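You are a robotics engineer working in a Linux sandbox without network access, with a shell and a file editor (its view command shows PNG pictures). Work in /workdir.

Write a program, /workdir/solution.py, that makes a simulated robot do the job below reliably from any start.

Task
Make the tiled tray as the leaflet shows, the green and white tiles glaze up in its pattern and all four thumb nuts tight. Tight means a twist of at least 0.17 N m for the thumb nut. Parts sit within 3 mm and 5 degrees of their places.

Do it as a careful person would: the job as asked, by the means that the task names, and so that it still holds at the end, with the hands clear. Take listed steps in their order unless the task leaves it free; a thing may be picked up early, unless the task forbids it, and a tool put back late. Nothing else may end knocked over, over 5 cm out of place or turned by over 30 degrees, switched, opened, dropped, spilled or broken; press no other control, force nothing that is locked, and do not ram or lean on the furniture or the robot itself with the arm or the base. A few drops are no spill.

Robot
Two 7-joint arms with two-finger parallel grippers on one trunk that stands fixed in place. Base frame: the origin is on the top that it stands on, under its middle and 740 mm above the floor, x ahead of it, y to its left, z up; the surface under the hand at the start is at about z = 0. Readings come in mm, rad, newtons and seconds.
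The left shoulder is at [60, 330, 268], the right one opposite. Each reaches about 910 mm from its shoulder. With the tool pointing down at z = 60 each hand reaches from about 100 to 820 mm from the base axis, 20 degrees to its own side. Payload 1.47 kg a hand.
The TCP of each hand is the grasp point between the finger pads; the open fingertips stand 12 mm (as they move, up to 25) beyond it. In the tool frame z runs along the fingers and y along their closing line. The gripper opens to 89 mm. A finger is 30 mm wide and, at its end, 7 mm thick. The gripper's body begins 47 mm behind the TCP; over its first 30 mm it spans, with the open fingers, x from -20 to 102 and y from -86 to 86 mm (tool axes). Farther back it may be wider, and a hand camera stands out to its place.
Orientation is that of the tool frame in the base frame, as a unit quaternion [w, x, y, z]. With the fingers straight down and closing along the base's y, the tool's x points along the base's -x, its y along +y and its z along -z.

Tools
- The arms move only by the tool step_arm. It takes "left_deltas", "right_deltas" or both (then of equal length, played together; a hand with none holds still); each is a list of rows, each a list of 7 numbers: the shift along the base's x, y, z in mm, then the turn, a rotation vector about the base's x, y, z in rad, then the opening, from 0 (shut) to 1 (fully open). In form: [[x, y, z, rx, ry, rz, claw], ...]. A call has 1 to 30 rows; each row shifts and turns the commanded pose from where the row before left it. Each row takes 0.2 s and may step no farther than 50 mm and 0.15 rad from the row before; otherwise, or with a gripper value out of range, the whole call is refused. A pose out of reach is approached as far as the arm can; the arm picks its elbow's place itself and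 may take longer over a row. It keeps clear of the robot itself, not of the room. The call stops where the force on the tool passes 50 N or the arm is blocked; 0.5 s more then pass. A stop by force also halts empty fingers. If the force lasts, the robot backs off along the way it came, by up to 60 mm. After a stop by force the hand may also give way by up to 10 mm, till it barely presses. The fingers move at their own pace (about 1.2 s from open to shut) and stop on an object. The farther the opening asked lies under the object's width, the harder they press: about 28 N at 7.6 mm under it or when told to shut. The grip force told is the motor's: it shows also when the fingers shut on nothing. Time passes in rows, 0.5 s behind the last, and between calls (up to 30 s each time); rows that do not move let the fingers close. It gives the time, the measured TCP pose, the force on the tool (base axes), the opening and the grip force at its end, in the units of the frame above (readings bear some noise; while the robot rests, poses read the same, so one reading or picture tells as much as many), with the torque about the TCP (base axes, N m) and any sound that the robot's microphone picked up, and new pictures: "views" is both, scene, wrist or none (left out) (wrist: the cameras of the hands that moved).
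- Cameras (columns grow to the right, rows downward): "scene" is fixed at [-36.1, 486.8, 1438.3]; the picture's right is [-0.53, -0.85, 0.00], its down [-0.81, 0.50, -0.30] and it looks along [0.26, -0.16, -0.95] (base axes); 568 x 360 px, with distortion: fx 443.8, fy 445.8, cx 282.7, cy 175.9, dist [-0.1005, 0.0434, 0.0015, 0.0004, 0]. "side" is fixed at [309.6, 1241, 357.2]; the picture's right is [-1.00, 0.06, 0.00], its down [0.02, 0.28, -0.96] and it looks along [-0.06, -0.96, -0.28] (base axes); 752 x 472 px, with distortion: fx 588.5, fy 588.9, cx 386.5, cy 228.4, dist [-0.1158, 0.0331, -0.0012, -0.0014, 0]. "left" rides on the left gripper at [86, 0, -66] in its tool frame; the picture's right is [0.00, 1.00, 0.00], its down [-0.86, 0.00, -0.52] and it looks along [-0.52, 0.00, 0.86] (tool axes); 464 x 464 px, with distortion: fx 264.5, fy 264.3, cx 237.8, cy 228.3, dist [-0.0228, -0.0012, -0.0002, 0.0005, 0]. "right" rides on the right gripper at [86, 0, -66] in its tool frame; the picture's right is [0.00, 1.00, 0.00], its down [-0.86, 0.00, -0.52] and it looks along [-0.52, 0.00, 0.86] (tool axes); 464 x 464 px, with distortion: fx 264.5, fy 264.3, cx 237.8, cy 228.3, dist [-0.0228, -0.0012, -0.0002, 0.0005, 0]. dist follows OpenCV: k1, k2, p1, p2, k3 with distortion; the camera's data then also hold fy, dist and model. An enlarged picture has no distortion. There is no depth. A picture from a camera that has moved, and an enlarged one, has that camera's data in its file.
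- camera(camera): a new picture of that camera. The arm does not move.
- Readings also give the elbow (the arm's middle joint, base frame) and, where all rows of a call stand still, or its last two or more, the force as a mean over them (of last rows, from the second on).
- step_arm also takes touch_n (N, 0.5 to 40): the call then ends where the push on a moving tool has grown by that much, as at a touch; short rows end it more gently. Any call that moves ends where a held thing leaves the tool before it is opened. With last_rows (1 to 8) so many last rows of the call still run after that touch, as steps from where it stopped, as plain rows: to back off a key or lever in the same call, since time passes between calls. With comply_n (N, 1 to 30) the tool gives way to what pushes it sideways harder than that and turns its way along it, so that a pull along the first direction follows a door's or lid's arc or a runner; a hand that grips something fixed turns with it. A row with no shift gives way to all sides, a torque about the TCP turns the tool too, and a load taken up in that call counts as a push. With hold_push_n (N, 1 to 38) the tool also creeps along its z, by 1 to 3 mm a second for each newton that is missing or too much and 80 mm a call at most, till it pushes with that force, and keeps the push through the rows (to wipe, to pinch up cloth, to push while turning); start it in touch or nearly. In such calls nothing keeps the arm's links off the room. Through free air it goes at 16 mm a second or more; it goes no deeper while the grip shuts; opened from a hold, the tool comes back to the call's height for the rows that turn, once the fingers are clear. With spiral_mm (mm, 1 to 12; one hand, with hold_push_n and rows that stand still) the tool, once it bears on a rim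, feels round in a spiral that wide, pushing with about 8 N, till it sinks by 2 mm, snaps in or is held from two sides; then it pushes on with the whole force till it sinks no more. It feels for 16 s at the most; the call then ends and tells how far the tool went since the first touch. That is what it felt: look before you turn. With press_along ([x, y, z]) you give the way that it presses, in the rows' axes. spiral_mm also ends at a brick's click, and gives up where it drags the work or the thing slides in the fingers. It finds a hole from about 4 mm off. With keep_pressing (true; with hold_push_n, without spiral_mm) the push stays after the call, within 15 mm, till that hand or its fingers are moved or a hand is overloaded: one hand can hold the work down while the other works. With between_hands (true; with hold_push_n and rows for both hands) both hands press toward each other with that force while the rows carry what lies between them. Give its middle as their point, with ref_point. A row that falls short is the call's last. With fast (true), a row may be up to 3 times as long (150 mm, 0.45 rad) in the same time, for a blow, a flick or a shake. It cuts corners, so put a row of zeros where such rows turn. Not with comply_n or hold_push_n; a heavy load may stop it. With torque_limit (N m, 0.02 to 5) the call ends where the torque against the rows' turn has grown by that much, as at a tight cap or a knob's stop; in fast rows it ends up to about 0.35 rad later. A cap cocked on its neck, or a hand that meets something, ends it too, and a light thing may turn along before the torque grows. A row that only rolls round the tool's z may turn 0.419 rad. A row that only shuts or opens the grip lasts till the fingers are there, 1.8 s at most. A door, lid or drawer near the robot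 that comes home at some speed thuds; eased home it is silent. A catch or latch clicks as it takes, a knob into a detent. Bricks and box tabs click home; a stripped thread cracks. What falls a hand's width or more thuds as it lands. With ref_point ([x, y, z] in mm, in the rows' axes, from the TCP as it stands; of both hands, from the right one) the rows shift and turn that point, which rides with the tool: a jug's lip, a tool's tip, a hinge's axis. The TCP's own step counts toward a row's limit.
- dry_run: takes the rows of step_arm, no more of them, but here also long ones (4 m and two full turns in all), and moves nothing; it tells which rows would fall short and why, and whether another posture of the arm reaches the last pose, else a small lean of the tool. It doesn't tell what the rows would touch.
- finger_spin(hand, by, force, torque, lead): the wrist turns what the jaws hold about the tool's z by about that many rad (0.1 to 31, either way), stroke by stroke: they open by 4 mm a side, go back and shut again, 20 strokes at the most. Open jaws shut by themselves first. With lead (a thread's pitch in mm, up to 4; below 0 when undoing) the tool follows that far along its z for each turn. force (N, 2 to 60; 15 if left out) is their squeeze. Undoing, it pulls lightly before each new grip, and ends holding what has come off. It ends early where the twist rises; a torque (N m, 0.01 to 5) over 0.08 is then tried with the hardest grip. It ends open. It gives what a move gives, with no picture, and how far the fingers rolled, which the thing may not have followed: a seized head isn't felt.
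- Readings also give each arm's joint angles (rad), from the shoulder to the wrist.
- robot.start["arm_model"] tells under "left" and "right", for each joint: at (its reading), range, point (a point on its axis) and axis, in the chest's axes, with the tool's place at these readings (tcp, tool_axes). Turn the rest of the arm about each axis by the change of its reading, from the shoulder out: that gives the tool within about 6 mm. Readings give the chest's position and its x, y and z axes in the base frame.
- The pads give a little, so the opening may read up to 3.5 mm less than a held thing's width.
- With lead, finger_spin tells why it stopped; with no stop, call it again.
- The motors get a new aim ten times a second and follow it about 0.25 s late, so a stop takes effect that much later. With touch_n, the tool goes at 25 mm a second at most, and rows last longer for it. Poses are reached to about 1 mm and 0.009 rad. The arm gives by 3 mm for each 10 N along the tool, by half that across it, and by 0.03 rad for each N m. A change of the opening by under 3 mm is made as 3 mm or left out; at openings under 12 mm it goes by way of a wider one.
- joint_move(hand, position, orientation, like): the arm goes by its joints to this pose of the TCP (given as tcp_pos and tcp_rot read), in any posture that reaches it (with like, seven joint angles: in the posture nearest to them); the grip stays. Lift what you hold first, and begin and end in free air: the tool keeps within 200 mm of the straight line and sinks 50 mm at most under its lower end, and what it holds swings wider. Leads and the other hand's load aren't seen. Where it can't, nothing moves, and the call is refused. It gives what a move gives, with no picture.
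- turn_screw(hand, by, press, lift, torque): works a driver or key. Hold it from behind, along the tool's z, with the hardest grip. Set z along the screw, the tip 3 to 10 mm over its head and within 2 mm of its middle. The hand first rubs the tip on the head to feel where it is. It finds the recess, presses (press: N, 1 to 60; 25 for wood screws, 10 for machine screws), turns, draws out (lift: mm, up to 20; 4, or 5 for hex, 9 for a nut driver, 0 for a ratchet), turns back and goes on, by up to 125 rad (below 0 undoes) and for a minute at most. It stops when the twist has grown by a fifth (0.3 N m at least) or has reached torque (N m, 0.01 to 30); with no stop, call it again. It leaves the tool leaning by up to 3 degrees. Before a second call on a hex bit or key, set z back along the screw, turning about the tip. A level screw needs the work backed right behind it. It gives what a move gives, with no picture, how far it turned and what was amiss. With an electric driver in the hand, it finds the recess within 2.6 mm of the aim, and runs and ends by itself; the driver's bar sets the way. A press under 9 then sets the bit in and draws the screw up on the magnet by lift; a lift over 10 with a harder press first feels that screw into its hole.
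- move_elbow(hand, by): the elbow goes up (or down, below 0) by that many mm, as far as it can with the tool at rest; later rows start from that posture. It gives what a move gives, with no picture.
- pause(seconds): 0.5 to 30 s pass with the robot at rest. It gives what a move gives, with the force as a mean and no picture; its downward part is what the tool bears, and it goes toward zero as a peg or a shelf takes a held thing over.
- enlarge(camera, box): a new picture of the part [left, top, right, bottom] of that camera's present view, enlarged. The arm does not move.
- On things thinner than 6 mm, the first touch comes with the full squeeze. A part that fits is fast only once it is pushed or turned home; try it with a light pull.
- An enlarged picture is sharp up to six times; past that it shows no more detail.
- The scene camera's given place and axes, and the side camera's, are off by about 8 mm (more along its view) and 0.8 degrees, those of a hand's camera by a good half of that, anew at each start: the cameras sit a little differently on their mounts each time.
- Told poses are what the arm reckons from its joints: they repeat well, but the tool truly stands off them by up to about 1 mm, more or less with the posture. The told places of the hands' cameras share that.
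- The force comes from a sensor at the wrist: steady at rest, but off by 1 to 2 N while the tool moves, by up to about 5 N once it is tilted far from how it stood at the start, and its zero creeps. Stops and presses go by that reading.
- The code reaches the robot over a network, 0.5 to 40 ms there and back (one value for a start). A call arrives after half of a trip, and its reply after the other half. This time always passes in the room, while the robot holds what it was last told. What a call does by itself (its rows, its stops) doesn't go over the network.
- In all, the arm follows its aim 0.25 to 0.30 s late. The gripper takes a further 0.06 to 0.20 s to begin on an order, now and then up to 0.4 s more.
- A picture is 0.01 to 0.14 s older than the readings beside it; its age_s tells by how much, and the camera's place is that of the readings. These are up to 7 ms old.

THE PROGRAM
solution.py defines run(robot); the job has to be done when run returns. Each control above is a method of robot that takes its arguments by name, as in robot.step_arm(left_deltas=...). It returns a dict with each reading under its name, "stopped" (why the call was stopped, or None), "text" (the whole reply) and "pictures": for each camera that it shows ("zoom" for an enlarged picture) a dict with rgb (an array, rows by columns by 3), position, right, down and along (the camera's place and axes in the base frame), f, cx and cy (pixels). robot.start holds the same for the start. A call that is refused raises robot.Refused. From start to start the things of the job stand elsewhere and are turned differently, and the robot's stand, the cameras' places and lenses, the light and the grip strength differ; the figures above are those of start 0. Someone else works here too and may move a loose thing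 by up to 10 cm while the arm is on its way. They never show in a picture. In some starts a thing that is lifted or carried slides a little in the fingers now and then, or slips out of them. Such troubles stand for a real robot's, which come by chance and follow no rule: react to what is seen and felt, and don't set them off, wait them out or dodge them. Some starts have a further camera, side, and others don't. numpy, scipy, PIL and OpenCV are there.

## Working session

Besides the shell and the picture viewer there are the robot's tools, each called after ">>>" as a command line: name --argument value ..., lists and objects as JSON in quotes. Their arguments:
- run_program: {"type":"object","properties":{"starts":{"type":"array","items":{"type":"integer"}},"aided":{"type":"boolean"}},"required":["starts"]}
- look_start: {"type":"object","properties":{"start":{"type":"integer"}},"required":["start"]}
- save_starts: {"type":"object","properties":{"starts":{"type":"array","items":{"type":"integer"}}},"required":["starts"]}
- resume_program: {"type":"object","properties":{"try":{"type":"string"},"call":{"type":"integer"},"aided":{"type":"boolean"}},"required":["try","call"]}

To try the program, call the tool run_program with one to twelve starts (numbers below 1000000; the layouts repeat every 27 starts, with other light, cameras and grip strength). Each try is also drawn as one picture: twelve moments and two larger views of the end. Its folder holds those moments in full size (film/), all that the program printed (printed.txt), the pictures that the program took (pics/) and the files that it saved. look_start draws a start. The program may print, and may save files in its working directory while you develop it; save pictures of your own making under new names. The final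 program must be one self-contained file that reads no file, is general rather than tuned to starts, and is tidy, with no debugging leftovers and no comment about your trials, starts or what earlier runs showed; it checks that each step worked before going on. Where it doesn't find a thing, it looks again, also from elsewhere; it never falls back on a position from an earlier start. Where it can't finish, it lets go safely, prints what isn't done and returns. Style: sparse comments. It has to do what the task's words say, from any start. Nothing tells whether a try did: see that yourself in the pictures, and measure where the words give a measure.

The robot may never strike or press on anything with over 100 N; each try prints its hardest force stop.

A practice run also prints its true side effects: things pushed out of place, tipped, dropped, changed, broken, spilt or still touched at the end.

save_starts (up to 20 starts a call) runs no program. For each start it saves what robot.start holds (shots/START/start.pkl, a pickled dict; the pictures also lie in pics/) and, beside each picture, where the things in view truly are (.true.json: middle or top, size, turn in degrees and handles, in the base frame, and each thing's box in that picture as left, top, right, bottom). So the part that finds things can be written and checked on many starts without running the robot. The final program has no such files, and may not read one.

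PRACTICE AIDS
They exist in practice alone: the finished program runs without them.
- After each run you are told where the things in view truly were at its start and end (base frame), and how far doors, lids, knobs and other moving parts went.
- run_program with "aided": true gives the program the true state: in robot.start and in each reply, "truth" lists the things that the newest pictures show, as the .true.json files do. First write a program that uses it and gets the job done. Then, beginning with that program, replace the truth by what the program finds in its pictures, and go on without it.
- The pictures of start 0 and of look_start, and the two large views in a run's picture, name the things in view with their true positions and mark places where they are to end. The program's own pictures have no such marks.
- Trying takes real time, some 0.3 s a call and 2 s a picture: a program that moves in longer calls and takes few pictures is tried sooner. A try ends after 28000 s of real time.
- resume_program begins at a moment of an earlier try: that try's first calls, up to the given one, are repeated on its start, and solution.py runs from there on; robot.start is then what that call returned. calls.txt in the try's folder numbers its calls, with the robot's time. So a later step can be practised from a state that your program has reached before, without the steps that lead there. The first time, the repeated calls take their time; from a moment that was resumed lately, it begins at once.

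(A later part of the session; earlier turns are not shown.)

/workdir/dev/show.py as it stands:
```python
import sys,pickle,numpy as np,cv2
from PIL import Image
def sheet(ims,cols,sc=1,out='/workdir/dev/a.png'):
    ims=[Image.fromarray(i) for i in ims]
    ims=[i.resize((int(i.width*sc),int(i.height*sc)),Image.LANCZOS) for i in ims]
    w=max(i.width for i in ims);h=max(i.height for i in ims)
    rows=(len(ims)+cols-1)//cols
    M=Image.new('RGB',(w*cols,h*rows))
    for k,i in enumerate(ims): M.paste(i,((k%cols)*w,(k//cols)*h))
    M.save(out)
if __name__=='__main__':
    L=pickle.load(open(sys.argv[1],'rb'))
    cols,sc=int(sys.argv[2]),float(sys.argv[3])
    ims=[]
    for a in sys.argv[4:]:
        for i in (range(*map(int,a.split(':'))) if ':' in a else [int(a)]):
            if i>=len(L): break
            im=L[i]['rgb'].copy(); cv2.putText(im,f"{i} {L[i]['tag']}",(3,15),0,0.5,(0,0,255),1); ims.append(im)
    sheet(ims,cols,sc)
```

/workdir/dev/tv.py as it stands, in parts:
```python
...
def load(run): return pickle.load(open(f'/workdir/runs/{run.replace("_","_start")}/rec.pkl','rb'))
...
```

>>> run_program --starts '[6,12,19,22,3,7,20,10]' --aided true

```text
start 6: the program ran to its end; ended at 1847 s after 1118 calls; force stops 0; side effects: none; picture: runs/021_start6/film.png
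truly, at the start (base frame, mm): tray board middle [317.0, 9.0, 19.0], turned 179.0 degrees; long rail middle [224.0, -337.0, 10.0], turned -91.0 degrees; short rail middle [47.0, -173.0, 10.0], turned 154.0 degrees; long rail middle [296.0, -314.0, 10.0], turned -83.0 degrees; short rail middle [543.0, -378.0, 10.0], turned 132.0 degrees; white tile middle [402.0, 290.0, 17.0], turned -4.0 degrees; white tile middle [252.0, 360.0, 17.0], turned -26.0 degrees; green tile middle [179.0, 213.0, 17.0], turned -26.0 degrees; green tile middle [216.0, 286.0, 17.0], turned -26.0 degrees; green tile middle [396.0, 208.0, 17.0], turned -4.0 degrees; green tile middle [408.0, 371.0, 17.0], turned -4.0 degrees; thumb nut middle [286.0, -153.0, 8.0], turned 83.0 degrees; thumb nut middle [459.0, -191.0, 8.0], turned 171.0 degrees; thumb nut middle [431.0, -293.0, 8.0], turned -87.0 degrees; thumb nut middle [473.0, -80.0, 8.0], turned -72.0 degrees; tile rest middle [402.0, 290.0, 6.0], turned -94.0 degrees
truly, at the end (base frame, mm): tray board middle [281.0, 6.0, 19.0], turned 177.0 degrees; long rail middle [286.0, 91.0, 20.0], turned 177.0 degrees; short rail middle [170.0, 12.0, 20.0], turned -93.0 degrees; long rail middle [276.0, -81.0, 20.0], turned 177.0 degrees; short rail middle [392.0, 0.0, 20.0], turned -93.0 degrees; white tile middle [308.0, 30.0, 15.0], turned -95.0 degrees; white tile middle [254.0, -18.0, 15.0], turned -93.0 degrees; green tile middle [203.0, -15.0, 15.0], turned -94.0 degrees; green tile middle [359.0, 27.0, 15.0], turned -94.0 degrees; green tile middle [235.0, 58.0, 15.0], turned -3.0 degrees; green tile middle [327.0, -48.0, 15.0], turned 176.0 degrees; thumb nut middle [386.0, -86.0, 43.0], turned 104.0 degrees; thumb nut middle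 [165.0, -74.0, 43.0], turned 173.0 degrees; thumb nut middle [396.0, 85.0, 43.0], turned -175.0 degrees; thumb nut middle [175.0, 98.0, 43.0], turned 74.0 degrees; tile rest middle [216.0, 286.0, 6.0], turned -116.0 degrees
sim 1847 real 1970 cpu 186 placed 14 tight 4 71:fingers found no room beside long rail | 122:X | 168:X | 200:fingers missed white tile | 281:X | 355:X | 413:X | 500:X | 580:X | 674:X | 764:right hand did not get to its aim | 816:X | 877:X | 950:X | 1049:X

start 12: the program ran to its end; ended at 1908 s after 1122 calls; force stops 0; side effects: none; picture: runs/021_start12/film.png
truly, at the start (base frame, mm): tray board middle [321.0, 105.0, 19.0], turned 1.0 degrees; long rail middle [261.0, -187.0, 10.0], turned 101.0 degrees; short rail middle [397.0, -398.0, 10.0], turned -45.0 degrees; long rail middle [510.0, -184.0, 10.0], turned 177.0 degrees; short rail middle [470.0, -8.0, 10.0], turned 89.0 degrees; white tile middle [423.0, 359.0, 17.0], turned 34.0 degrees; white tile middle [169.0, 474.0, 17.0], turned 25.0 degrees; green tile middle [240.0, 326.0, 17.0], turned 25.0 degrees; green tile middle [204.0, 400.0, 17.0], turned 25.0 degrees; green tile middle [469.0, 291.0, 17.0], turned 34.0 degrees; green tile middle [376.0, 427.0, 17.0], turned 34.0 degrees; thumb nut middle [401.0, -243.0, 8.0], turned 4.0 degrees; thumb nut middle [420.0, -60.0, 8.0], turned -147.0 degrees; thumb nut middle [181.0, -182.0, 8.0], turned 164.0 degrees; thumb nut middle [526.0, -340.0, 8.0], turned -153.0 degrees; tile rest middle [423.0, 359.0, 6.0], turned -56.0 degrees
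truly, at the end (base frame, mm): tray board middle [302.0, 79.0, 19.0], turned 3.0 degrees; long rail middle [308.0, -7.0, 20.0], turned 3.0 degrees; short rail middle [191.0, 73.0, 20.0], turned -87.0 degrees; long rail middle [297.0, 165.0, 20.0], turned -177.0 degrees; short rail middle [413.0, 85.0, 20.0], turned -87.0 degrees; white tile middle [278.0, 54.0, 15.0], turned 93.0 degrees; white tile middle [327.0, 106.0, 15.0], turned -86.0 degrees; green tile middle [355.0, 30.0, 15.0], turned 3.0 degrees; green tile middle [228.0, 51.0, 15.0], turned -87.0 degrees; green tile middle [377.0, 110.0, 15.0], turned 93.0 degrees; green tile middle [249.0, 127.0, 15.0], turned 3.0 degrees; thumb nut middle [408.0, 171.0, 43.0], turned -81.0 degrees; thumb nut middle [187.0, 159.0, 43.0], turned 20.0 degrees; thumb nut middle [418.0, 0.0, 43.0], turned 112.0 degrees; thumb nut middle [196.0, -13.0, 43.0], turned 50.0 degrees; tile rest middle [423.0, 359.0, 6.0], turned -56.0 degrees
sim 1908 real 1982 cpu 202 placed 14 tight 4 61:X | 127:X | 219:X | 284:X | 336:X | 431:X | 503:X | 567:X | 636:X | 722:X | 849:X | 855:thumb nut is no longer where it was | 915:X | 994:X | 1055:X

start 19: the program ran to its end; ended at 2109 s after 1163 calls; force stops 0; side effects: none; picture: runs/021_start19/film.png
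truly, at the start (base frame, mm): tray board middle [331.0, -12.0, 19.0], turned -89.0 degrees; long rail middle [235.0, -350.0, 10.0], turned -90.0 degrees; short rail middle [477.0, -551.0, 10.0], turned 38.0 degrees; long rail middle [286.0, -426.0, 10.0], turned 90.0 degrees; short rail middle [444.0, -336.0, 10.0], turned -1.0 degrees; white tile middle [419.0, 269.0, 17.0], turned 4.0 degrees; white tile middle [279.0, 351.0, 17.0], turned -31.0 degrees; green tile middle [195.0, 210.0, 17.0], turned -31.0 degrees; green tile middle [237.0, 280.0, 17.0], turned -31.0 degrees; green tile middle [425.0, 187.0, 17.0], turned 4.0 degrees; green tile middle [413.0, 351.0, 17.0], turned 4.0 degrees; thumb nut middle [499.0, -28.0, 8.0], turned -168.0 degrees; thumb nut middle [312.0, -199.0, 8.0], turned 58.0 degrees; thumb nut middle [437.0, -176.0, 8.0], turned 32.0 degrees; thumb nut middle [364.0, -468.0, 8.0], turned -71.0 degrees; leaflet middle [648.0, -43.0, 133.0], turned -86.0 degrees
truly, at the end (base frame, mm): tray board middle [248.0, -35.0, 19.0], turned -124.0 degrees; long rail middle [178.0, 13.0, 20.0], turned 56.0 degrees; short rail middle [311.0, 57.0, 20.0], turned -34.0 degrees; long rail middle [320.0, -83.0, 20.0], turned -124.0 degrees; short rail middle [186.0, -127.0, 20.0], turned -34.0 degrees; white tile middle [256.0, -71.0, 15.0], turned -34.0 degrees; white tile middle [243.0, -1.0, 15.0], turned -34.0 degrees; green tile middle [227.0, -113.0, 15.0], turned 146.0 degrees; green tile middle [271.0, 42.0, 15.0], turned -34.0 degrees; green tile middle [321.0, -22.0, 15.0], turned -124.0 degrees; green tile middle [179.0, -49.0, 15.0], turned -124.0 degrees; thumb nut middle [382.0, 8.0, 43.0], turned -138.0 degrees; thumb nut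 middle [257.0, -175.0, 43.0], turned -17.0 degrees; thumb nut middle [240.0, 105.0, 43.0], turned 45.0 degrees; thumb nut middle [115.0, -78.0, 43.0], turned -135.0 degrees; tile rest middle [237.0, 280.0, 6.0], turned -121.0 degrees
sim 2109 real 2199 cpu 241 placed 14 tight 4 73:X | 185:X | 291:X | 343:X | 384:part slipped out of fingers | 429:X | 515:X | 606:X | 631:part slipped out of fingers | 713:X | 776:X | 835:X | 883:X | 956:X | 1009:X | 1074:X

start 22: the program ran to its end; ended at 2349 s after 1270 calls; force stops 0; side effects: none; picture: runs/021_start22/film.png
truly, at the start (base frame, mm): tray board middle [334.0, -53.0, 19.0], turned -68.0 degrees; long rail middle [178.0, -403.0, 10.0], turned 83.0 degrees; short rail middle [121.0, -151.0, 10.0], turned -100.0 degrees; long rail middle [239.0, -372.0, 10.0], turned -85.0 degrees; short rail middle [412.0, -413.0, 10.0], turned 4.0 degrees; white tile middle [406.0, 238.0, 17.0], turned -12.0 degrees; white tile middle [230.0, 308.0, 17.0], turned 3.0 degrees; green tile middle [238.0, 144.0, 17.0], turned 3.0 degrees; green tile middle [234.0, 226.0, 17.0], turned 3.0 degrees; green tile middle [389.0, 158.0, 17.0], turned -12.0 degrees; green tile middle [424.0, 318.0, 17.0], turned -12.0 degrees; thumb nut middle [402.0, -240.0, 8.0], turned 58.0 degrees; thumb nut middle [302.0, -282.0, 8.0], turned 120.0 degrees; thumb nut middle [359.0, -495.0, 8.0], turned 72.0 degrees; thumb nut middle [525.0, -490.0, 8.0], turned -13.0 degrees; tile rest middle [406.0, 238.0, 6.0], turned -102.0 degrees
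truly, at the end (base frame, mm): tray board middle [293.0, -58.0, 19.0], turned -77.0 degrees; long rail middle [377.0, -37.0, 20.0], turned 103.0 degrees; short rail middle [319.0, -166.0, 20.0], turned -167.0 degrees; long rail middle [210.0, -78.0, 20.0], turned 103.0 degrees; short rail middle [268.0, 50.0, 20.0], turned 13.0 degrees; white tile middle [264.0, -39.0, 15.0], turned 14.0 degrees; white tile middle [324.0, -77.0, 15.0], turned 14.0 degrees; green tile middle [257.0, -119.0, 15.0], turned -77.0 degrees; green tile middle [251.0, 10.0, 15.0], turned -165.0 degrees; green tile middle [331.0, 4.0, 15.0], turned 104.0 degrees; green tile middle [337.0, -125.0, 15.0], turned -166.0 degrees; thumb nut middle [235.0, -186.0, 43.0], turned 160.0 degrees; thumb nut middle [351.0, 70.0, 44.0], turned -27.0 degrees; thumb nut middle [403.0, -146.0, 43.0], turned 80.0 degrees; thumb nut middle [184.0, 30.0, 43.0], turned -119.0 degrees; leaflet middle [600.0, -85.0, 133.0], turned -94.0 degrees
sim 2349 real 2422 cpu 271 placed 14 tight 4 76:X | 109:short rail is no longer where it was | 180:X | 324:X | 364:X | 420:X | 505:X | 585:X | 636:X | 722:X | 822:X | 865:right hand did not get to its aim | 974:X | 1027:X | 1083:X | 1183:X

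start 3: the program ran to its end; ended at 2028 s after 1178 calls; force stops 0; side effects: none; picture: runs/021_start3/film.png
truly, at the start (base frame, mm): tray board middle [363.0, 329.0, 19.0], turned -174.0 degrees; long rail middle [89.0, 123.0, 10.0], turned -84.0 degrees; short rail middle [197.0, 67.0, 10.0], turned -94.0 degrees; long rail middle [249.0, 12.0, 10.0], turned -95.0 degrees; short rail middle [356.0, 78.0, 10.0], turned -87.0 degrees; white tile middle [456.0, 616.0, 17.0], turned 5.0 degrees; white tile middle [161.0, 586.0, 17.0], turned -13.0 degrees; green tile middle [124.0, 426.0, 17.0], turned -13.0 degrees; green tile middle [142.0, 506.0, 17.0], turned -13.0 degrees; green tile middle [463.0, 534.0, 17.0], turned 5.0 degrees; green tile middle [448.0, 697.0, 17.0], turned 5.0 degrees; thumb nut middle [147.0, 234.0, 8.0], turned 89.0 degrees; thumb nut middle [424.0, 139.0, 8.0], turned 166.0 degrees; thumb nut middle [557.0, -44.0, 8.0], turned 38.0 degrees; thumb nut middle [448.0, 6.0, 8.0], turned -76.0 degrees; leaflet middle [623.0, 277.0, 133.0], turned -91.0 degrees
truly, at the end (base frame, mm): tray board middle [377.0, 107.0, 19.0], turned -167.0 degrees; long rail middle [357.0, 191.0, 20.0], turned 13.0 degrees; short rail middle [485.0, 133.0, 20.0], turned 103.0 degrees; long rail middle [396.0, 23.0, 20.0], turned -167.0 degrees; short rail middle [268.0, 81.0, 20.0], turned 103.0 degrees; white tile middle [356.0, 76.0, 15.0], turned -77.0 degrees; white tile middle [396.0, 137.0, 15.0], turned 103.0 degrees; green tile middle [308.0, 64.0, 15.0], turned -77.0 degrees; green tile middle [438.0, 69.0, 15.0], turned 14.0 degrees; green tile middle [445.0, 148.0, 15.0], turned -78.0 degrees; green tile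 middle [316.0, 145.0, 15.0], turned -167.0 degrees; thumb nut middle [249.0, 166.0, 43.0], turned -47.0 degrees; thumb nut middle [288.0, -2.0, 44.0], turned 176.0 degrees; thumb nut middle [504.0, 48.0, 43.0], turned -58.0 degrees; thumb nut middle [466.0, 216.0, 43.0], turned -86.0 degrees; leaflet middle [633.0, 279.0, 133.0], turned -89.0 degrees
sim 2028 real 2155 cpu 232 placed 14 tight 4 67:X | 87:fingers missed short rail | 179:X | 222:X | 294:a white tile is not in its place | 385:X | 448:X | 532:green tile does not go into its place | 606:X | 667:X | 728:X | 804:X | 878:X | 946:X | 975:X | 1027:X | 1087:X

start 7: the program ran to its end; ended at 1718 s after 1030 calls; force stops 0; side effects: none; picture: runs/021_start7/film.png
truly, at the start (base frame, mm): tray board middle [314.0, 264.0, 19.0], turned -180.0 degrees; long rail middle [233.0, -62.0, 10.0], turned -86.0 degrees; short rail middle [367.0, -251.0, 10.0], turned 97.0 degrees; long rail middle [444.0, 56.0, 10.0], turned -4.0 degrees; short rail middle [532.0, -97.0, 10.0], turned -1.0 degrees; white tile middle [449.0, 517.0, 17.0], turned -9.0 degrees; white tile middle [253.0, 594.0, 17.0], turned -14.0 degrees; green tile middle [214.0, 435.0, 17.0], turned -14.0 degrees; green tile middle [233.0, 514.0, 17.0], turned -14.0 degrees; green tile middle [436.0, 436.0, 17.0], turned -9.0 degrees; green tile middle [463.0, 598.0, 17.0], turned -9.0 degrees; thumb nut middle [467.0, -15.0, 8.0], turned 9.0 degrees; thumb nut middle [116.0, 2.0, 8.0], turned 102.0 degrees; thumb nut middle [221.0, 134.0, 8.0], turned 127.0 degrees; thumb nut middle [316.0, 109.0, 8.0], turned 70.0 degrees; tile rest middle [449.0, 517.0, 6.0], turned -99.0 degrees
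truly, at the end (base frame, mm): tray board middle [398.0, 238.0, 19.0], turned 179.0 degrees; long rail middle [400.0, 323.0, 20.0], turned 179.0 degrees; short rail middle [286.0, 239.0, 20.0], turned 89.0 degrees; long rail middle [397.0, 151.0, 20.0], turned 179.0 degrees; short rail middle [509.0, 235.0, 20.0], turned -91.0 degrees; white tile middle [373.0, 213.0, 15.0], turned 89.0 degrees; white tile middle [425.0, 263.0, 15.0], turned -91.0 degrees; green tile middle [322.0, 213.0, 15.0], turned -91.0 degrees; green tile middle [449.0, 186.0, 15.0], turned 179.0 degrees; green tile middle [476.0, 262.0, 15.0], turned -91.0 degrees; green tile middle [348.0, 290.0, 15.0], turned 178.0 degrees; thumb nut middle [286.0, 154.0, 43.0], turned -42.0 degrees; thumb nut middle [289.0, 326.0, 43.0], turned 75.0 degrees; thumb nut middle [511.0, 321.0, 44.0], turned 163.0 degrees; thumb nut middle [508.0, 149.0, 43.0], turned 152.0 degrees; leaflet middle [681.0, 164.0, 133.0], turned -91.0 degrees
sim 1718 real 1793 cpu 155 placed 14 tight 4 70:X | 137:fingers missed long rail | 205:X | 260:X | 278:fingers missed white tile | 326:X | 408:X | 488:X | 547:fingers found no room beside green tile | 564:fingers found no room beside green tile | 580:neither hand can take green tile | 660:X | 737:X | 823:X | 850:X | 899:X | 979:X

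start 20: the program ran to its end; ended at 1743 s after 1043 calls; force stops 0; side effects: none; picture: runs/021_start20/film.png
truly, at the start (base frame, mm): tray board middle [349.0, 174.0, 19.0], turned -93.0 degrees; long rail middle [115.0, -101.0, 10.0], turned 91.0 degrees; short rail middle [317.0, -136.0, 10.0], turned -86.0 degrees; long rail middle [211.0, -119.0, 10.0], turned -111.0 degrees; short rail middle [398.0, -96.0, 10.0], turned -110.0 degrees; white tile middle [381.0, 458.0, 17.0], turned -32.0 degrees; white tile middle [181.0, 534.0, 17.0], turned 10.0 degrees; green tile middle [211.0, 372.0, 17.0], turned 10.0 degrees; green tile middle [196.0, 453.0, 17.0], turned 10.0 degrees; green tile middle [338.0, 388.0, 17.0], turned -32.0 degrees; green tile middle [425.0, 528.0, 17.0], turned -32.0 degrees; thumb nut middle [168.0, 164.0, 8.0], turned -50.0 degrees; thumb nut middle [578.0, -117.0, 8.0], turned -95.0 degrees; thumb nut middle [580.0, -40.0, 8.0], turned 74.0 degrees; thumb nut middle [467.0, -13.0, 8.0], turned -100.0 degrees; leaflet middle [623.0, 242.0, 133.0], turned -92.0 degrees
truly, at the end (base frame, mm): tray board middle [324.0, 121.0, 19.0], turned -97.0 degrees; long rail middle [238.0, 132.0, 20.0], turned 83.0 degrees; short rail middle [337.0, 231.0, 20.0], turned -7.0 degrees; long rail middle [410.0, 111.0, 20.0], turned 83.0 degrees; short rail middle [310.0, 11.0, 20.0], turned 173.0 degrees; white tile middle [303.0, 149.0, 15.0], turned 173.0 degrees; white tile middle [347.0, 92.0, 15.0], turned -7.0 degrees; green tile middle [307.0, 199.0, 15.0], turned -7.0 degrees; green tile middle [382.0, 166.0, 15.0], turned -97.0 degrees; green tile middle [341.0, 42.0, 15.0], turned -7.0 degrees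; green tile middle [268.0, 76.0, 15.0], turned -97.0 degrees; thumb nut middle [252.0, 241.0, 43.0], turned -58.0 degrees; thumb nut middle [225.0, 21.0, 43.0], turned -171.0 degrees; thumb nut middle [396.0, 0.0, 43.0], turned 131.0 degrees; thumb nut middle [423.0, 221.0, 43.0], turned -78.0 degrees; leaflet middle [623.0, 242.0, 133.0], turned -92.0 degrees
sim 1743 real 1895 cpu 192 placed 14 tight 4 68:X | 136:X | 204:X | 252:part slipped out of fingers | 318:X | 340:green tile is no longer where it was | 394:X | 468:X | 529:X | 613:X | 678:X | 802:X | 852:X | 908:X | 975:part slipped out of fingers

start 10: the program ran to its end; ended at 2020 s after 1164 calls; force stops 0; side effects: none; picture: runs/021_start10/film.png
truly, at the start (base frame, mm): tray board middle [275.0, 250.0, 19.0], turned -90.0 degrees; long rail middle [197.0, -60.0, 10.0], turned -89.0 degrees; short rail middle [449.0, -66.0, 10.0], turned 116.0 degrees; long rail middle [277.0, -100.0, 10.0], turned -97.0 degrees; short rail middle [78.0, 21.0, 10.0], turned 95.0 degrees; white tile middle [376.0, 537.0, 17.0], turned 21.0 degrees; white tile middle [166.0, 602.0, 17.0], turned -13.0 degrees; green tile middle [130.0, 442.0, 17.0], turned -13.0 degrees; green tile middle [148.0, 522.0, 17.0], turned -13.0 degrees; green tile middle [406.0, 461.0, 17.0], turned 21.0 degrees; green tile middle [346.0, 613.0, 17.0], turned 21.0 degrees; thumb nut middle [123.0, 257.0, 8.0], turned 96.0 degrees; thumb nut middle [412.0, 218.0, 8.0], turned -8.0 degrees; thumb nut middle [426.0, 147.0, 8.0], turned -9.0 degrees; thumb nut middle [372.0, 88.0, 8.0], turned -84.0 degrees; tile rest middle [148.0, 522.0, 6.0], turned -103.0 degrees
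truly, at the end (base frame, mm): tray board middle [289.0, 74.0, 19.0], turned -93.0 degrees; long rail middle [375.0, 69.0, 20.0], turned -93.0 degrees; short rail middle [283.0, -37.0, 20.0], turned -3.0 degrees; long rail middle [203.0, 78.0, 20.0], turned -93.0 degrees; short rail middle [294.0, 185.0, 20.0], turned 177.0 degrees; white tile middle [266.0, 100.0, 15.0], turned 177.0 degrees; white tile middle [312.0, 48.0, 15.0], turned -2.0 degrees; green tile middle [310.0, -3.0, 15.0], turned -2.0 degrees; green tile middle [267.0, 150.0, 15.0], turned 178.0 degrees; green tile middle [235.0, 25.0, 15.0], turned 88.0 degrees; green tile middle [342.0, 123.0, 15.0], turned 87.0 degrees; thumb nut middle [381.0, 180.0, 43.0], turned 66.0 degrees; thumb nut middle [209.0, 189.0, 44.0], turned -77.0 degrees; thumb nut middle [197.0, -32.0, 43.0], turned -90.0 degrees; thumb nut middle [368.0, -42.0, 44.0], turned 14.0 degrees; leaflet middle [581.0, 332.0, 133.0], turned -88.0 degrees
sim 2020 real 2153 cpu 239 placed 14 tight 4 64:X | 204:X | 265:X | 310:X | 366:X | 434:X | 542:X | 605:X | 689:X | 833:X | 910:X | 975:X | 1048:X | 1120:right hand did not get to its aim
```

```bash
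cd /workdir; mkdir -p keep; cp -r src keep/src_021; f(){ W=165 dev/lg 021_$1 $2 $3 "unwind\|rummage\|free_h" | tail -${4:-6}; echo --; }; f 6 62 71; f 6 190 200; f 6 758 764; f 22 858 865; f 10 1112 1120; f 3 78 87; f 7 128 137; f 7 270 278
```

```text
65 track -> True ['1.00/0.99/0.11'] b(276.8,7.4,0.0|-2.2) err[-1.2 0.4]-0.2
65 put_in S0
65 pick R lr(296.4,-315.5,-0.1|96.1) (-38.0,0.0,31.4|-0.0) 0 36.00
65 go R (300.5,-353.3,101.3|96.1) r242 roll-1.4 rows10 risk 0.02 max 0.02 q35 [-0.2 -0.1] elb 50
71 touch (298.9,-351.9,31.4|96.1) 0 -> 13.00 F[-0.6 0.7 4. ] dev[0.4 0.2 0.5] open35.6
71 MISHAP the fingers found no room beside the long rail
--
194 move_aside wt(323.6,171.6,7.3|149.5 t14.3) [[R (20.0,0.0,25.1|-0.0)]]
194 pick L wt(323.6,171.6,7.3|149.5 t14.3) (0.0,0.0,25.1|-0.0) 0 67.00
194 go L (311.3,151.6,99.5|149.5 t14.3) r308 roll0.1 rows5 risk 0.00 max 0.00 q35 [0.2 0. ] elb 6
199 touch (320.3,166.3,31.6|149.5 t14.3) 0 -> -0.75 F[ 0. -0.1 0.3] dev[ 0.5 -0.3 -2.6] open66.9
200 forget wt(323.6,171.6,7.3|149.5 t14.3)
200 MISHAP the fingers missed the white tile
--
759 set_aside R [[R (-14.0,0.0,36.4|-0.0)]] []
760 gauge_load R -> ['0.50/0.56/0.24', '0.91/0.60/0.22'] grasp(2.4,0.5,-37.9|-0.6 t11.5) err[ 0.1 -2. -2. ]-0.9
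761 go R (345.5,-347.2,82.6|154.2 t11.5) r286 roll-0.4 rows17 risk 0.00 max 1.44 q35 [-0.4 -0.5] elb 79
763 KEY right hand  row 3 (row 3: joint 4, 7 at its end (1 is at the shoulder); short by 1.0 mm and 0.07 rad)
764 MISHAP the right hand did not get to its aim
764 set_aside R
--
860 move_aside sr(63.8,-131.9,1.7|62.9) [[R (-14.0,0.0,36.4|-0.0)]]
860 pick R sr(63.8,-131.9,1.7|62.9) (0.0,0.0,36.4|-0.0) 3.14 36.00
860 go R (63.8,-131.9,108.1|-117.1) r198 roll-0.5 rows13 risk 1.85 max 6.63 q35 [-0. -0.] elb 9
864 KEY right hand  row 1 (row 1: the arm would meet the robot's body; short by 10.0 mm and 0.0 rad)
865 KEY right hand  row 3 (row 3: the arm would meet the robot's body; short by 4.0 mm and 0.0 rad)
865 MISHAP the right hand did not get to its aim
--
1116 set_aside R [[L (0.0,0.0,31.4|-0.0)]] []
1117 gauge_load R -> ['0.79/0.60/1.66', '0.79/0.61/1.63', '0.79/0.61/1.64'] grasp(-4.7,0.0,-32.4|-0.0 t25.7) err[ 1. -2.9 0.5]
1117 go R (474.7,31.3,90.8|118.0 t25.7) r550 roll-1.8 rows14 risk 0.03 max 0.06 q35 [0.4 0.4] elb 26
1119 KEY right hand  row 4 (row 4: the arm would meet the other arm; short by 0.0 mm and 0.087 rad)
1120 MISHAP the right hand did not get to its aim
1120 set_aside R
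--
80 pick R sr(357.4,80.0,-0.1|93.2) (0.0,0.0,36.4|-0.0) 3.14 36.00
80 go R (357.4,79.9,106.3|-86.8) r506 roll0.7 rows6 risk 0.00 max 0.02 q35 [-0.3 -0.2] elb 57
80 go L (77.8,579.4,330.0|-20.3) r250 roll1.3 rows11 risk 0.02 max 0.22 q35 [0.2 0.1] elb 37
86 touch (355.2,80.5,36.4|-86.7) 0 -> -0.50 F[-0.1 -0.2 0. ] dev[-0.4 -0.1 -0.4] open35.6
87 forget sr(355.2,80.5,0.0|-86.7)
87 MISHAP the fingers missed the short rail
--
129 pick L lr(233.0,-61.8,0.0|93.5) (-38.0,0.0,31.4|-0.0) 0 36.00
129 go L (235.3,-99.8,101.4|93.5) r464 roll-0.3 rows31 risk 0.13 max 0.13 q35 [-0.1 -0. ] elb 17
129 go R (399.9,-330.1,330.0|122.5) r340 roll-1.0 rows17 risk 0.01 max 0.08 q35 [ 0. -0.] elb 3
136 touch (235.1,-101.6,31.4|93.4) 0 -> -0.40 F[ 0.3 0.2 -0.3] dev[-0.2 0.8 5.2] open35.9
137 forget lr(232.8,-63.6,0.0|93.4)
137 MISHAP the fingers missed the long rail
--
272 move_aside wt(369.4,409.4,4.2|125.1 t14.3) [[L (20.0,0.0,25.1|-0.0)]]
272 pick L wt(369.4,409.4,4.2|125.1 t14.3) (0.0,0.0,25.1|-0.0) 0 67.00
272 go L (350.2,395.7,96.3|125.1 t14.3) r298 roll-1.2 rows19 risk 0.01 max 0.02 q35 [-0.4 -0.2] elb 38
277 touch (364.3,405.8,28.5|125.1 t14.3) 0 -> 0.39 F[ 0.1 0.4 -0.3] dev[ 0.6 -0.2 -2.2] open67.6
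278 forget wt(369.4,409.4,4.2|125.1 t14.3)
278 MISHAP the fingers missed the white tile
--
```

```bash
cd /workdir; f(){ W=165 dev/lg 021_$1 $2 $3 "unwind\|rummage\|free_h\|go " | tail -${4:-6}; echo --; }; f 3 270 296 14; f 3 490 532 16;  f 22 100 112 8; f 12 850 858 8; f 20 334 344 8
```

```text
273 gauge_load R -> ['1.00/0.68/0.13'] grasp(-20.0,-0.4,-25.0|0.2) err[1.5 1.3 0.3]0.2
273 track -> False ['0.15/0.32/1.91'] b(351.9,112.9,0.0|-75.8) err[-26.1 2.9]-89.8
278 touch (301.8,126.3,34.9|-166.0) 3 -> 0.30 F[-0.6 0. -0.6] dev[-0.4 -0.3 3.8] open48.8
279 gauge_load R -> ['1.00/0.68/0.13'] grasp(-19.9,-0.4,-25.1|0.2) err[ 1.9 1.7 -0. ]0.3
283 track -> False ['0.16/0.68/0.88'] b(351.9,112.9,0.0|-75.8) err[-26.1 2.9]-89.8
283 relocate_tray
285 track [0.20] -> True ['0.96/0.73/0.23'] b(380.9,111.2,0.0|-166.2) err[2.9 1.2]-0.2
289 track -> True ['1.00/0.74/0.11'] b(377.0,110.9,0.0|-166.2) err[-1. 0.9]-0.2
289 confirm wt(395.7,142.0,10.0|104.0) -> False ['0.00/1.00/15.00', '0.00/1.00/15.00'] rel(-25.6,-25.7,10.0|-89.8) err[76.7 12. -0.5]90.0
294 track -> True ['0.97/0.71/0.10'] b(378.8,110.7,0.0|-166.5) err[0.8 0.7]-0.5
294 confirm wt(397.6,141.6,10.0|103.8) -> False ['0.00/1.00/15.00', '0.00/1.00/15.00'] rel(-25.6,-25.7,10.0|-89.8) err[78.6 11.6 -0.5]89.8
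294 forget wt(397.6,141.6,10.0|103.8)
294 MISHAP a white tile is not in its place
296 track -> True ['1.00/0.75/0.14'] b(378.8,110.9,0.0|-166.4) err[0.8 0.9]-0.4
--
495 touch (524.5,93.6,35.1|13.5) 3 -> 18.31 F[-0.7 0.6 -1.7] dev[-0.8 0.3 -2.6] open49.2
498 gauge_load L -> ['1.00/0.79/0.07'] grasp(-43.4,-0.2,-25.1|0.1) err[0.5 0.5 0.5]-0.1 TILT1
498 track -> True ['1.00/0.19/0.25'] b(379.4,110.6,0.0|-166.4) err[1.4 0.6]-0.4
504 touch (524.3,94.4,35.1|13.5) 3 -> 18.92 F[ 0.1 0.9 -1.8] dev[ 0.8 -0.2 -3. ] open49.2
504 circle 0.80
507 touch (524.3,94.4,35.1|13.5) 3 -> 15.72 F[-0.1 0.7 -2.1] dev[ 0.4 -0.1 -3. ] open49.2
510 gauge_load L -> ['1.00/0.79/0.07'] grasp(-43.4,-0.2,-25.2|0.1) err[0.8 0.7 0.1]-0.6
510 track -> True ['0.99/0.19/0.24'] b(379.5,110.8,0.0|-166.4) err[1.5 0.8]-0.4
516 touch (525.7,93.4,35.1|13.5) 3 -> 17.10 F[-0.4 0.6 -1.5] dev[ 0.4 0.3 -1.5] open49.2
516 circle 0.80
519 touch (525.7,93.4,35.1|13.5) 3 -> 14.00 F[-0.4 0.3 -1.4] dev[ 0.6 -0. -1.5] open49.2
522 gauge_load L -> ['1.00/0.79/0.07'] grasp(-43.4,-0.2,-25.2|0.1) err[0.6 1. 0.1]-0.4
522 track -> True ['1.00/0.19/0.25'] b(379.4,110.6,0.0|-166.4) err[1.4 0.6]-0.4
528 touch (523.9,92.8,35.1|13.5) 3 -> 7.70 F[-0.3 0.7 -1.8] dev[ 0.1 -0.1 -1.7] open48.8
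528 circle 0.80
532 touch (523.9,92.8,35.1|13.5) 3 -> 3.90 F[-0.4 0.3 -1.4] dev[ 0. -0.1 -1.7] open48.8
--
104 track -> True ['1.00/0.95/0.11'] b(270.7,-70.6,0.0|-68.7) err[-0.3 -0.6]0.3
104 move_aside sr(120.4,-150.9,0.1|79.3) []
104 pick R sr(120.4,-150.9,0.1|79.3) (-6.3,0.0,35.6|-0.0 t14.3) 3.14 36.00
109 - gone sr(120.4,-150.9,0.1|-100.7) err[ 7.4 -5.9 0.1]-8.7
109 + new sr(113.2,-145.6,-0.2|87.6) err[ 0.2 -0.6 -0.2]-0.4
109 forget sr(120.4,-150.9,0.1|-100.7)
109 MISHAP the short rail is no longer where it was
--
851 track -> True ['0.95/0.48/0.08'] b(302.7,82.4,0.0|2.8) err[0.7 0.4]-0.2
853 track -> True ['0.96/0.48/0.08'] b(303.1,82.5,0.0|2.9) err[1.1 0.5]-0.1
853 put_in S10
853 pick L tn(414.2,411.7,-0.0|118.9) (0.0,0.0,31.4|-0.0) 1.57 40.00
855 forget tn(414.2,411.7,-0.0|-151.1)
855 MISHAP the thumb nut is no longer where it was
857 track -> True ['0.99/0.47/0.08'] b(302.7,82.4,0.0|2.8) err[0.7 0.4]-0.2
--
338 track -> True ['0.97/0.72/0.12'] b(325.4,117.3,0.0|83.7) err[ 0.4 -0.7]-0.3
338 put_in S4
338 pick L gt(424.1,538.7,0.9|147.8) (44.0,0.0,25.1|-0.0) 0 67.00
340 + new gt(424.9,527.3,11.2|147.8) err[-0.1 0.3 -1.3]-0.2
340 forget gt(424.1,538.7,0.9|147.8)
340 MISHAP the green tile is no longer where it was
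342 track -> True ['0.91/0.73/0.09'] b(324.8,117.6,0.0|83.7) err[-0.2 -0.4]-0.3
342 examine gt(424.9,527.3,11.2|147.8)
--
```

```bash
cd /workdir; f(){ W=165 dev/lg 021_$1 $2 $3 "unwind\|rummage\|free_h\|go " | tail -${4:-6}; echo --; }; f 3 260 272 8; f 6 168 225 40 | grep RECOG; f 7 260 300 40 | grep RECOG; f 12 820 870 80 | grep "tn(4"; python3 - <<'E'
import pickle,numpy as np
s,rec,_=pickle.load(open('runs/021_start3/rec.pkl','rb'))
for i in list(range(509,521)):
    n,k,r=rec[i]
    if n=='step_arm': print(i+1,len(k['left_deltas']),k.get('touch_n'),r['left_tcp_pos'],r['left_contact_force'],r['left_torque'],(r['stopped'] or '')[:130])
for st,c in((6,200),(7,278)):
    s,rec,_=pickle.load(open(f'runs/021_start{st}/rec.pkl','rb')); print(rec[c-1][2]['left_opening'])
E
cd dev; python3 tv.py 3 0.8 021_3:269t 021_3:271t 021_3:510t 021_12:855t 021_6:196t 021_7:274t
```

```text
262 touch (451.2,-134.6,25.1|167.3) 0 -> -1.04 F[-0.4 0. -0.1] dev[-0.2 -0.2 -3.1] open67.2
266 gauge_load R -> ['1.00/0.68/0.13'] grasp(-20.1,-0.3,-24.9|0.2) err[-1.1 3.1 0.2]0.6 TILT1
266 track -> False ['0.11/0.32/0.81'] b(363.0,155.4,0.0|2.4) err[-15. 45.4]-11.6
266 relocate_tray [R]
269 track [0.20] -> False ['0.60/0.29/1.03'] b(348.0,115.4,0.0|-75.6) err[-30. 5.4]-89.6
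271 track [0.20] -> True ['0.61/0.29/2.36'] b(351.9,112.9,0.0|-75.8) err[-26.1 2.9]-89.8
--
180 RECOG 0.95 wt(323.8,172.1,6.1|149.5 t15.5) None err[-0.8 0. 0.4]0.5 TILT15
186 RECOG 0.92 gt(215.3,286.4,13.3|154.0 t1.0) None err[-0.8 0.5 0.8]-0.0
192 RECOG 0.97 gt(177.9,213.3,12.1|153.8 t1.0) None err[-1.2 0.3 -0.4]-0.2
212 RECOG 0.89 wt(326.6,175.3,0.3|145.3 t1.3) None err[-0.3 0.4 -0.2]0.3
270 RECOG 0.92 gt(512.0,461.2,3.8|169.3 t8.0) None err[-0.4 0.2 -2.7]-0.7 TILT8
291 RECOG 0.83 wt(373.8,411.1,-3.2|123.7 t2.0) None err[-0.1 0.2 -3.7]-0.3
837 pick L tn(416.0,-68.9,0.0|-157.0) (0.0,0.0,31.4|-0.0) 5.24 40.00
849 forget tn(426.6,-53.1,76.9|150.7 t17.3)
853 pick L tn(414.2,411.7,-0.0|118.9) (0.0,0.0,31.4|-0.0) 1.57 40.00
855 forget tn(414.2,411.7,-0.0|-151.1)
861 + new tn(475.9,-49.9,0.0|178.0) err[-2.1 1.1 0. ] TILT180
861 examine tn(475.9,-49.9,0.0|178.0)
868 RECOG 0.89 tn(478.6,-50.3,15.1|21.8 t0.6) None err[ 0.6 0.6 -0.9] TILT180
511 4 None [526.1, 92.8, 69.7] [-0.5, 0.5, -2.0] [-0.08, -0.12, 0.0] 
512 1 None [525.3, 92.9, 73.9] [-0.3, 0.6, -1.8] [-0.1, -0.08, 0.0] 
513 1 None [525.5, 93.4, 68.7] [-0.1, 0.9, -2.0] [-0.15, -0.06, 0.0] 
514 1 None [526.1, 93.8, 66.3] [-0.1, 0.6, -1.9] [-0.09, -0.05, 0.0] 
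515 29 2.5 [526.1, 93.7, 52.5] [-0.3, 0.7, -2.2] [-0.11, -0.08, 0.0] stopped in row 13 (left hand): the force on the tool changed by as much as was asked; the commanded pose now lies on the row's lin
516 17 2.5 [526.1, 93.7, 52.2] [-0.4, 0.6, -1.5] [-0.11, -0.1, 0.0] stopped in row 3 (left hand): the force on the tool changed by as much as was asked; the commanded pose now lies on the row's line
517 22 None [525.6, 94.1, 52.9] [-0.4, 0.5, -2.1] [-0.08, -0.11, 0.0] 
518 18 2.5 [525.7, 93.8, 49.3] [-0.3, 0.6, -1.7] [-0.09, -0.1, -0.01] stopped in row 5 (left hand): the force on the tool changed by as much as was asked; the commanded pose now lies on the row's line
519 15 2.5 [526.3, 93.4, 49.1] [-0.4, 0.3, -1.4] [-0.09, -0.04, -0.02] stopped in row 3 (left hand): the force on the tool changed by as much as was asked; the commanded pose now lies on the row's line
520 2 None [526.2, 93.3, 70.8] [0.1, 0.7, -2.0] [-0.11, -0.02, -0.01] 
521 2 None [494.5, 101.6, 69.8] [0.2, 0.6, -2.0] [-0.09, -0.02, -0.01] 
39.5
39.7
269t False
271t False
510t True
855t True
196t True
274t False
```

View /workdir/dev/a.png

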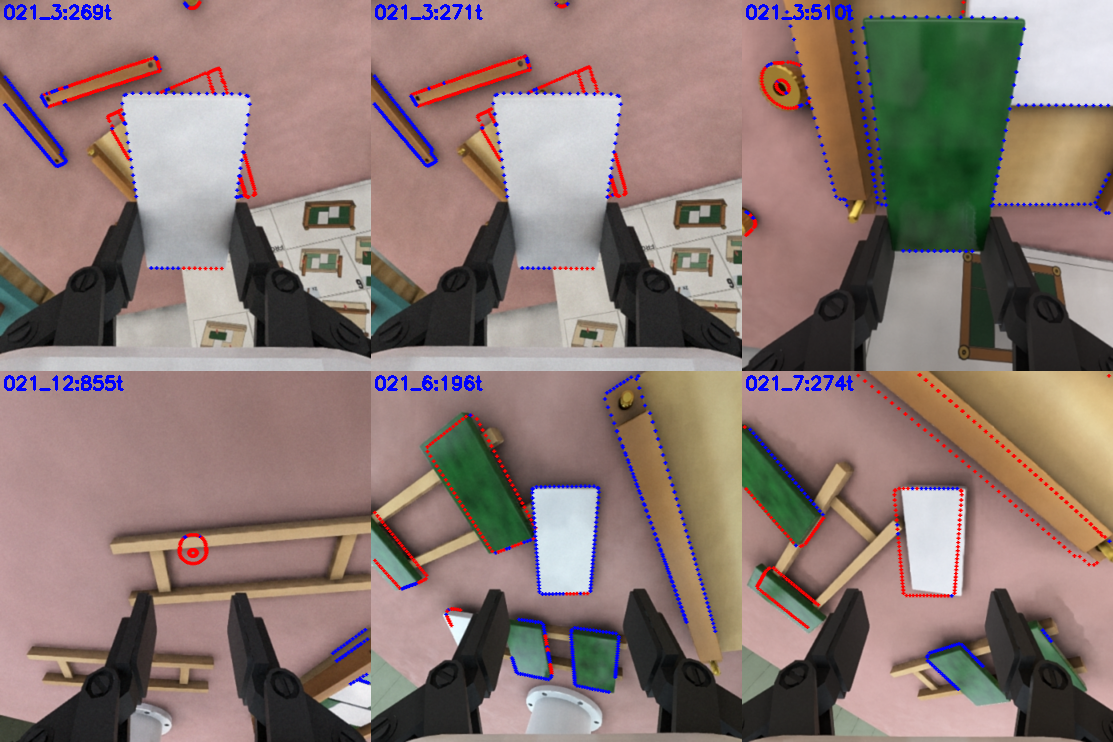

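```bash
cd /workdir; cat > dev/t18.py <<'E'
import pickle,numpy as np,glob,sys,os
for d in sorted(sum([glob.glob(f'/workdir/runs/{a}*') for a in sys.argv[1:]],[])):
    if not os.path.exists(d+'/rec.pkl'): continue
    s,rec,_=pickle.load(open(d+'/rec.pkl','rb')); L=[l.split() for l in open(d+'/out.txt')]; last=None
    for i,(n,k,r) in enumerate(rec):
        if n=='camera' and r.get('truth'):
            for t in r['truth']:
                if t['name']=='tray board':
                    p=np.r_[t['centre'][:2],t['yaw']]
                    if last is not None:
                        dd=p-last[1]; dd[2]=(dd[2]+90)%180-90
                        acts=[' '.join(l[2:4])[:12] for l in L if l[0].isdigit() and last[0]<=int(l[0])<i+1 and l[2] in('drag','pick','INJECT','shove','put_in','tighten')]
                        if np.linalg.norm(dd)>7 and not any(a.startswith('drag b') for a in acts):
                            step=[l[3] for l in L if l[0].isdigit() and int(l[0])<i+1 and l[2]=='BUILD'][-1:]
                            print(d[-11:],last[0],i+1,dd,step,acts)
                    last=i+1,p
E
python3 dev/t18.py 015 016 017 021
```

```text
Traceback (most recent call last):
  File "/workdir/dev/t18.py", line 12, in <module>
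    acts=[' '.join(l[2:4])[:12] for l in L if l[0].isdigit() and last[0]<=int(l[0])<i+1 and l[2] in('drag','pick','INJECT','shove','put_in','tighten')]
                                              ~^^^
IndexError: list index out of range
```

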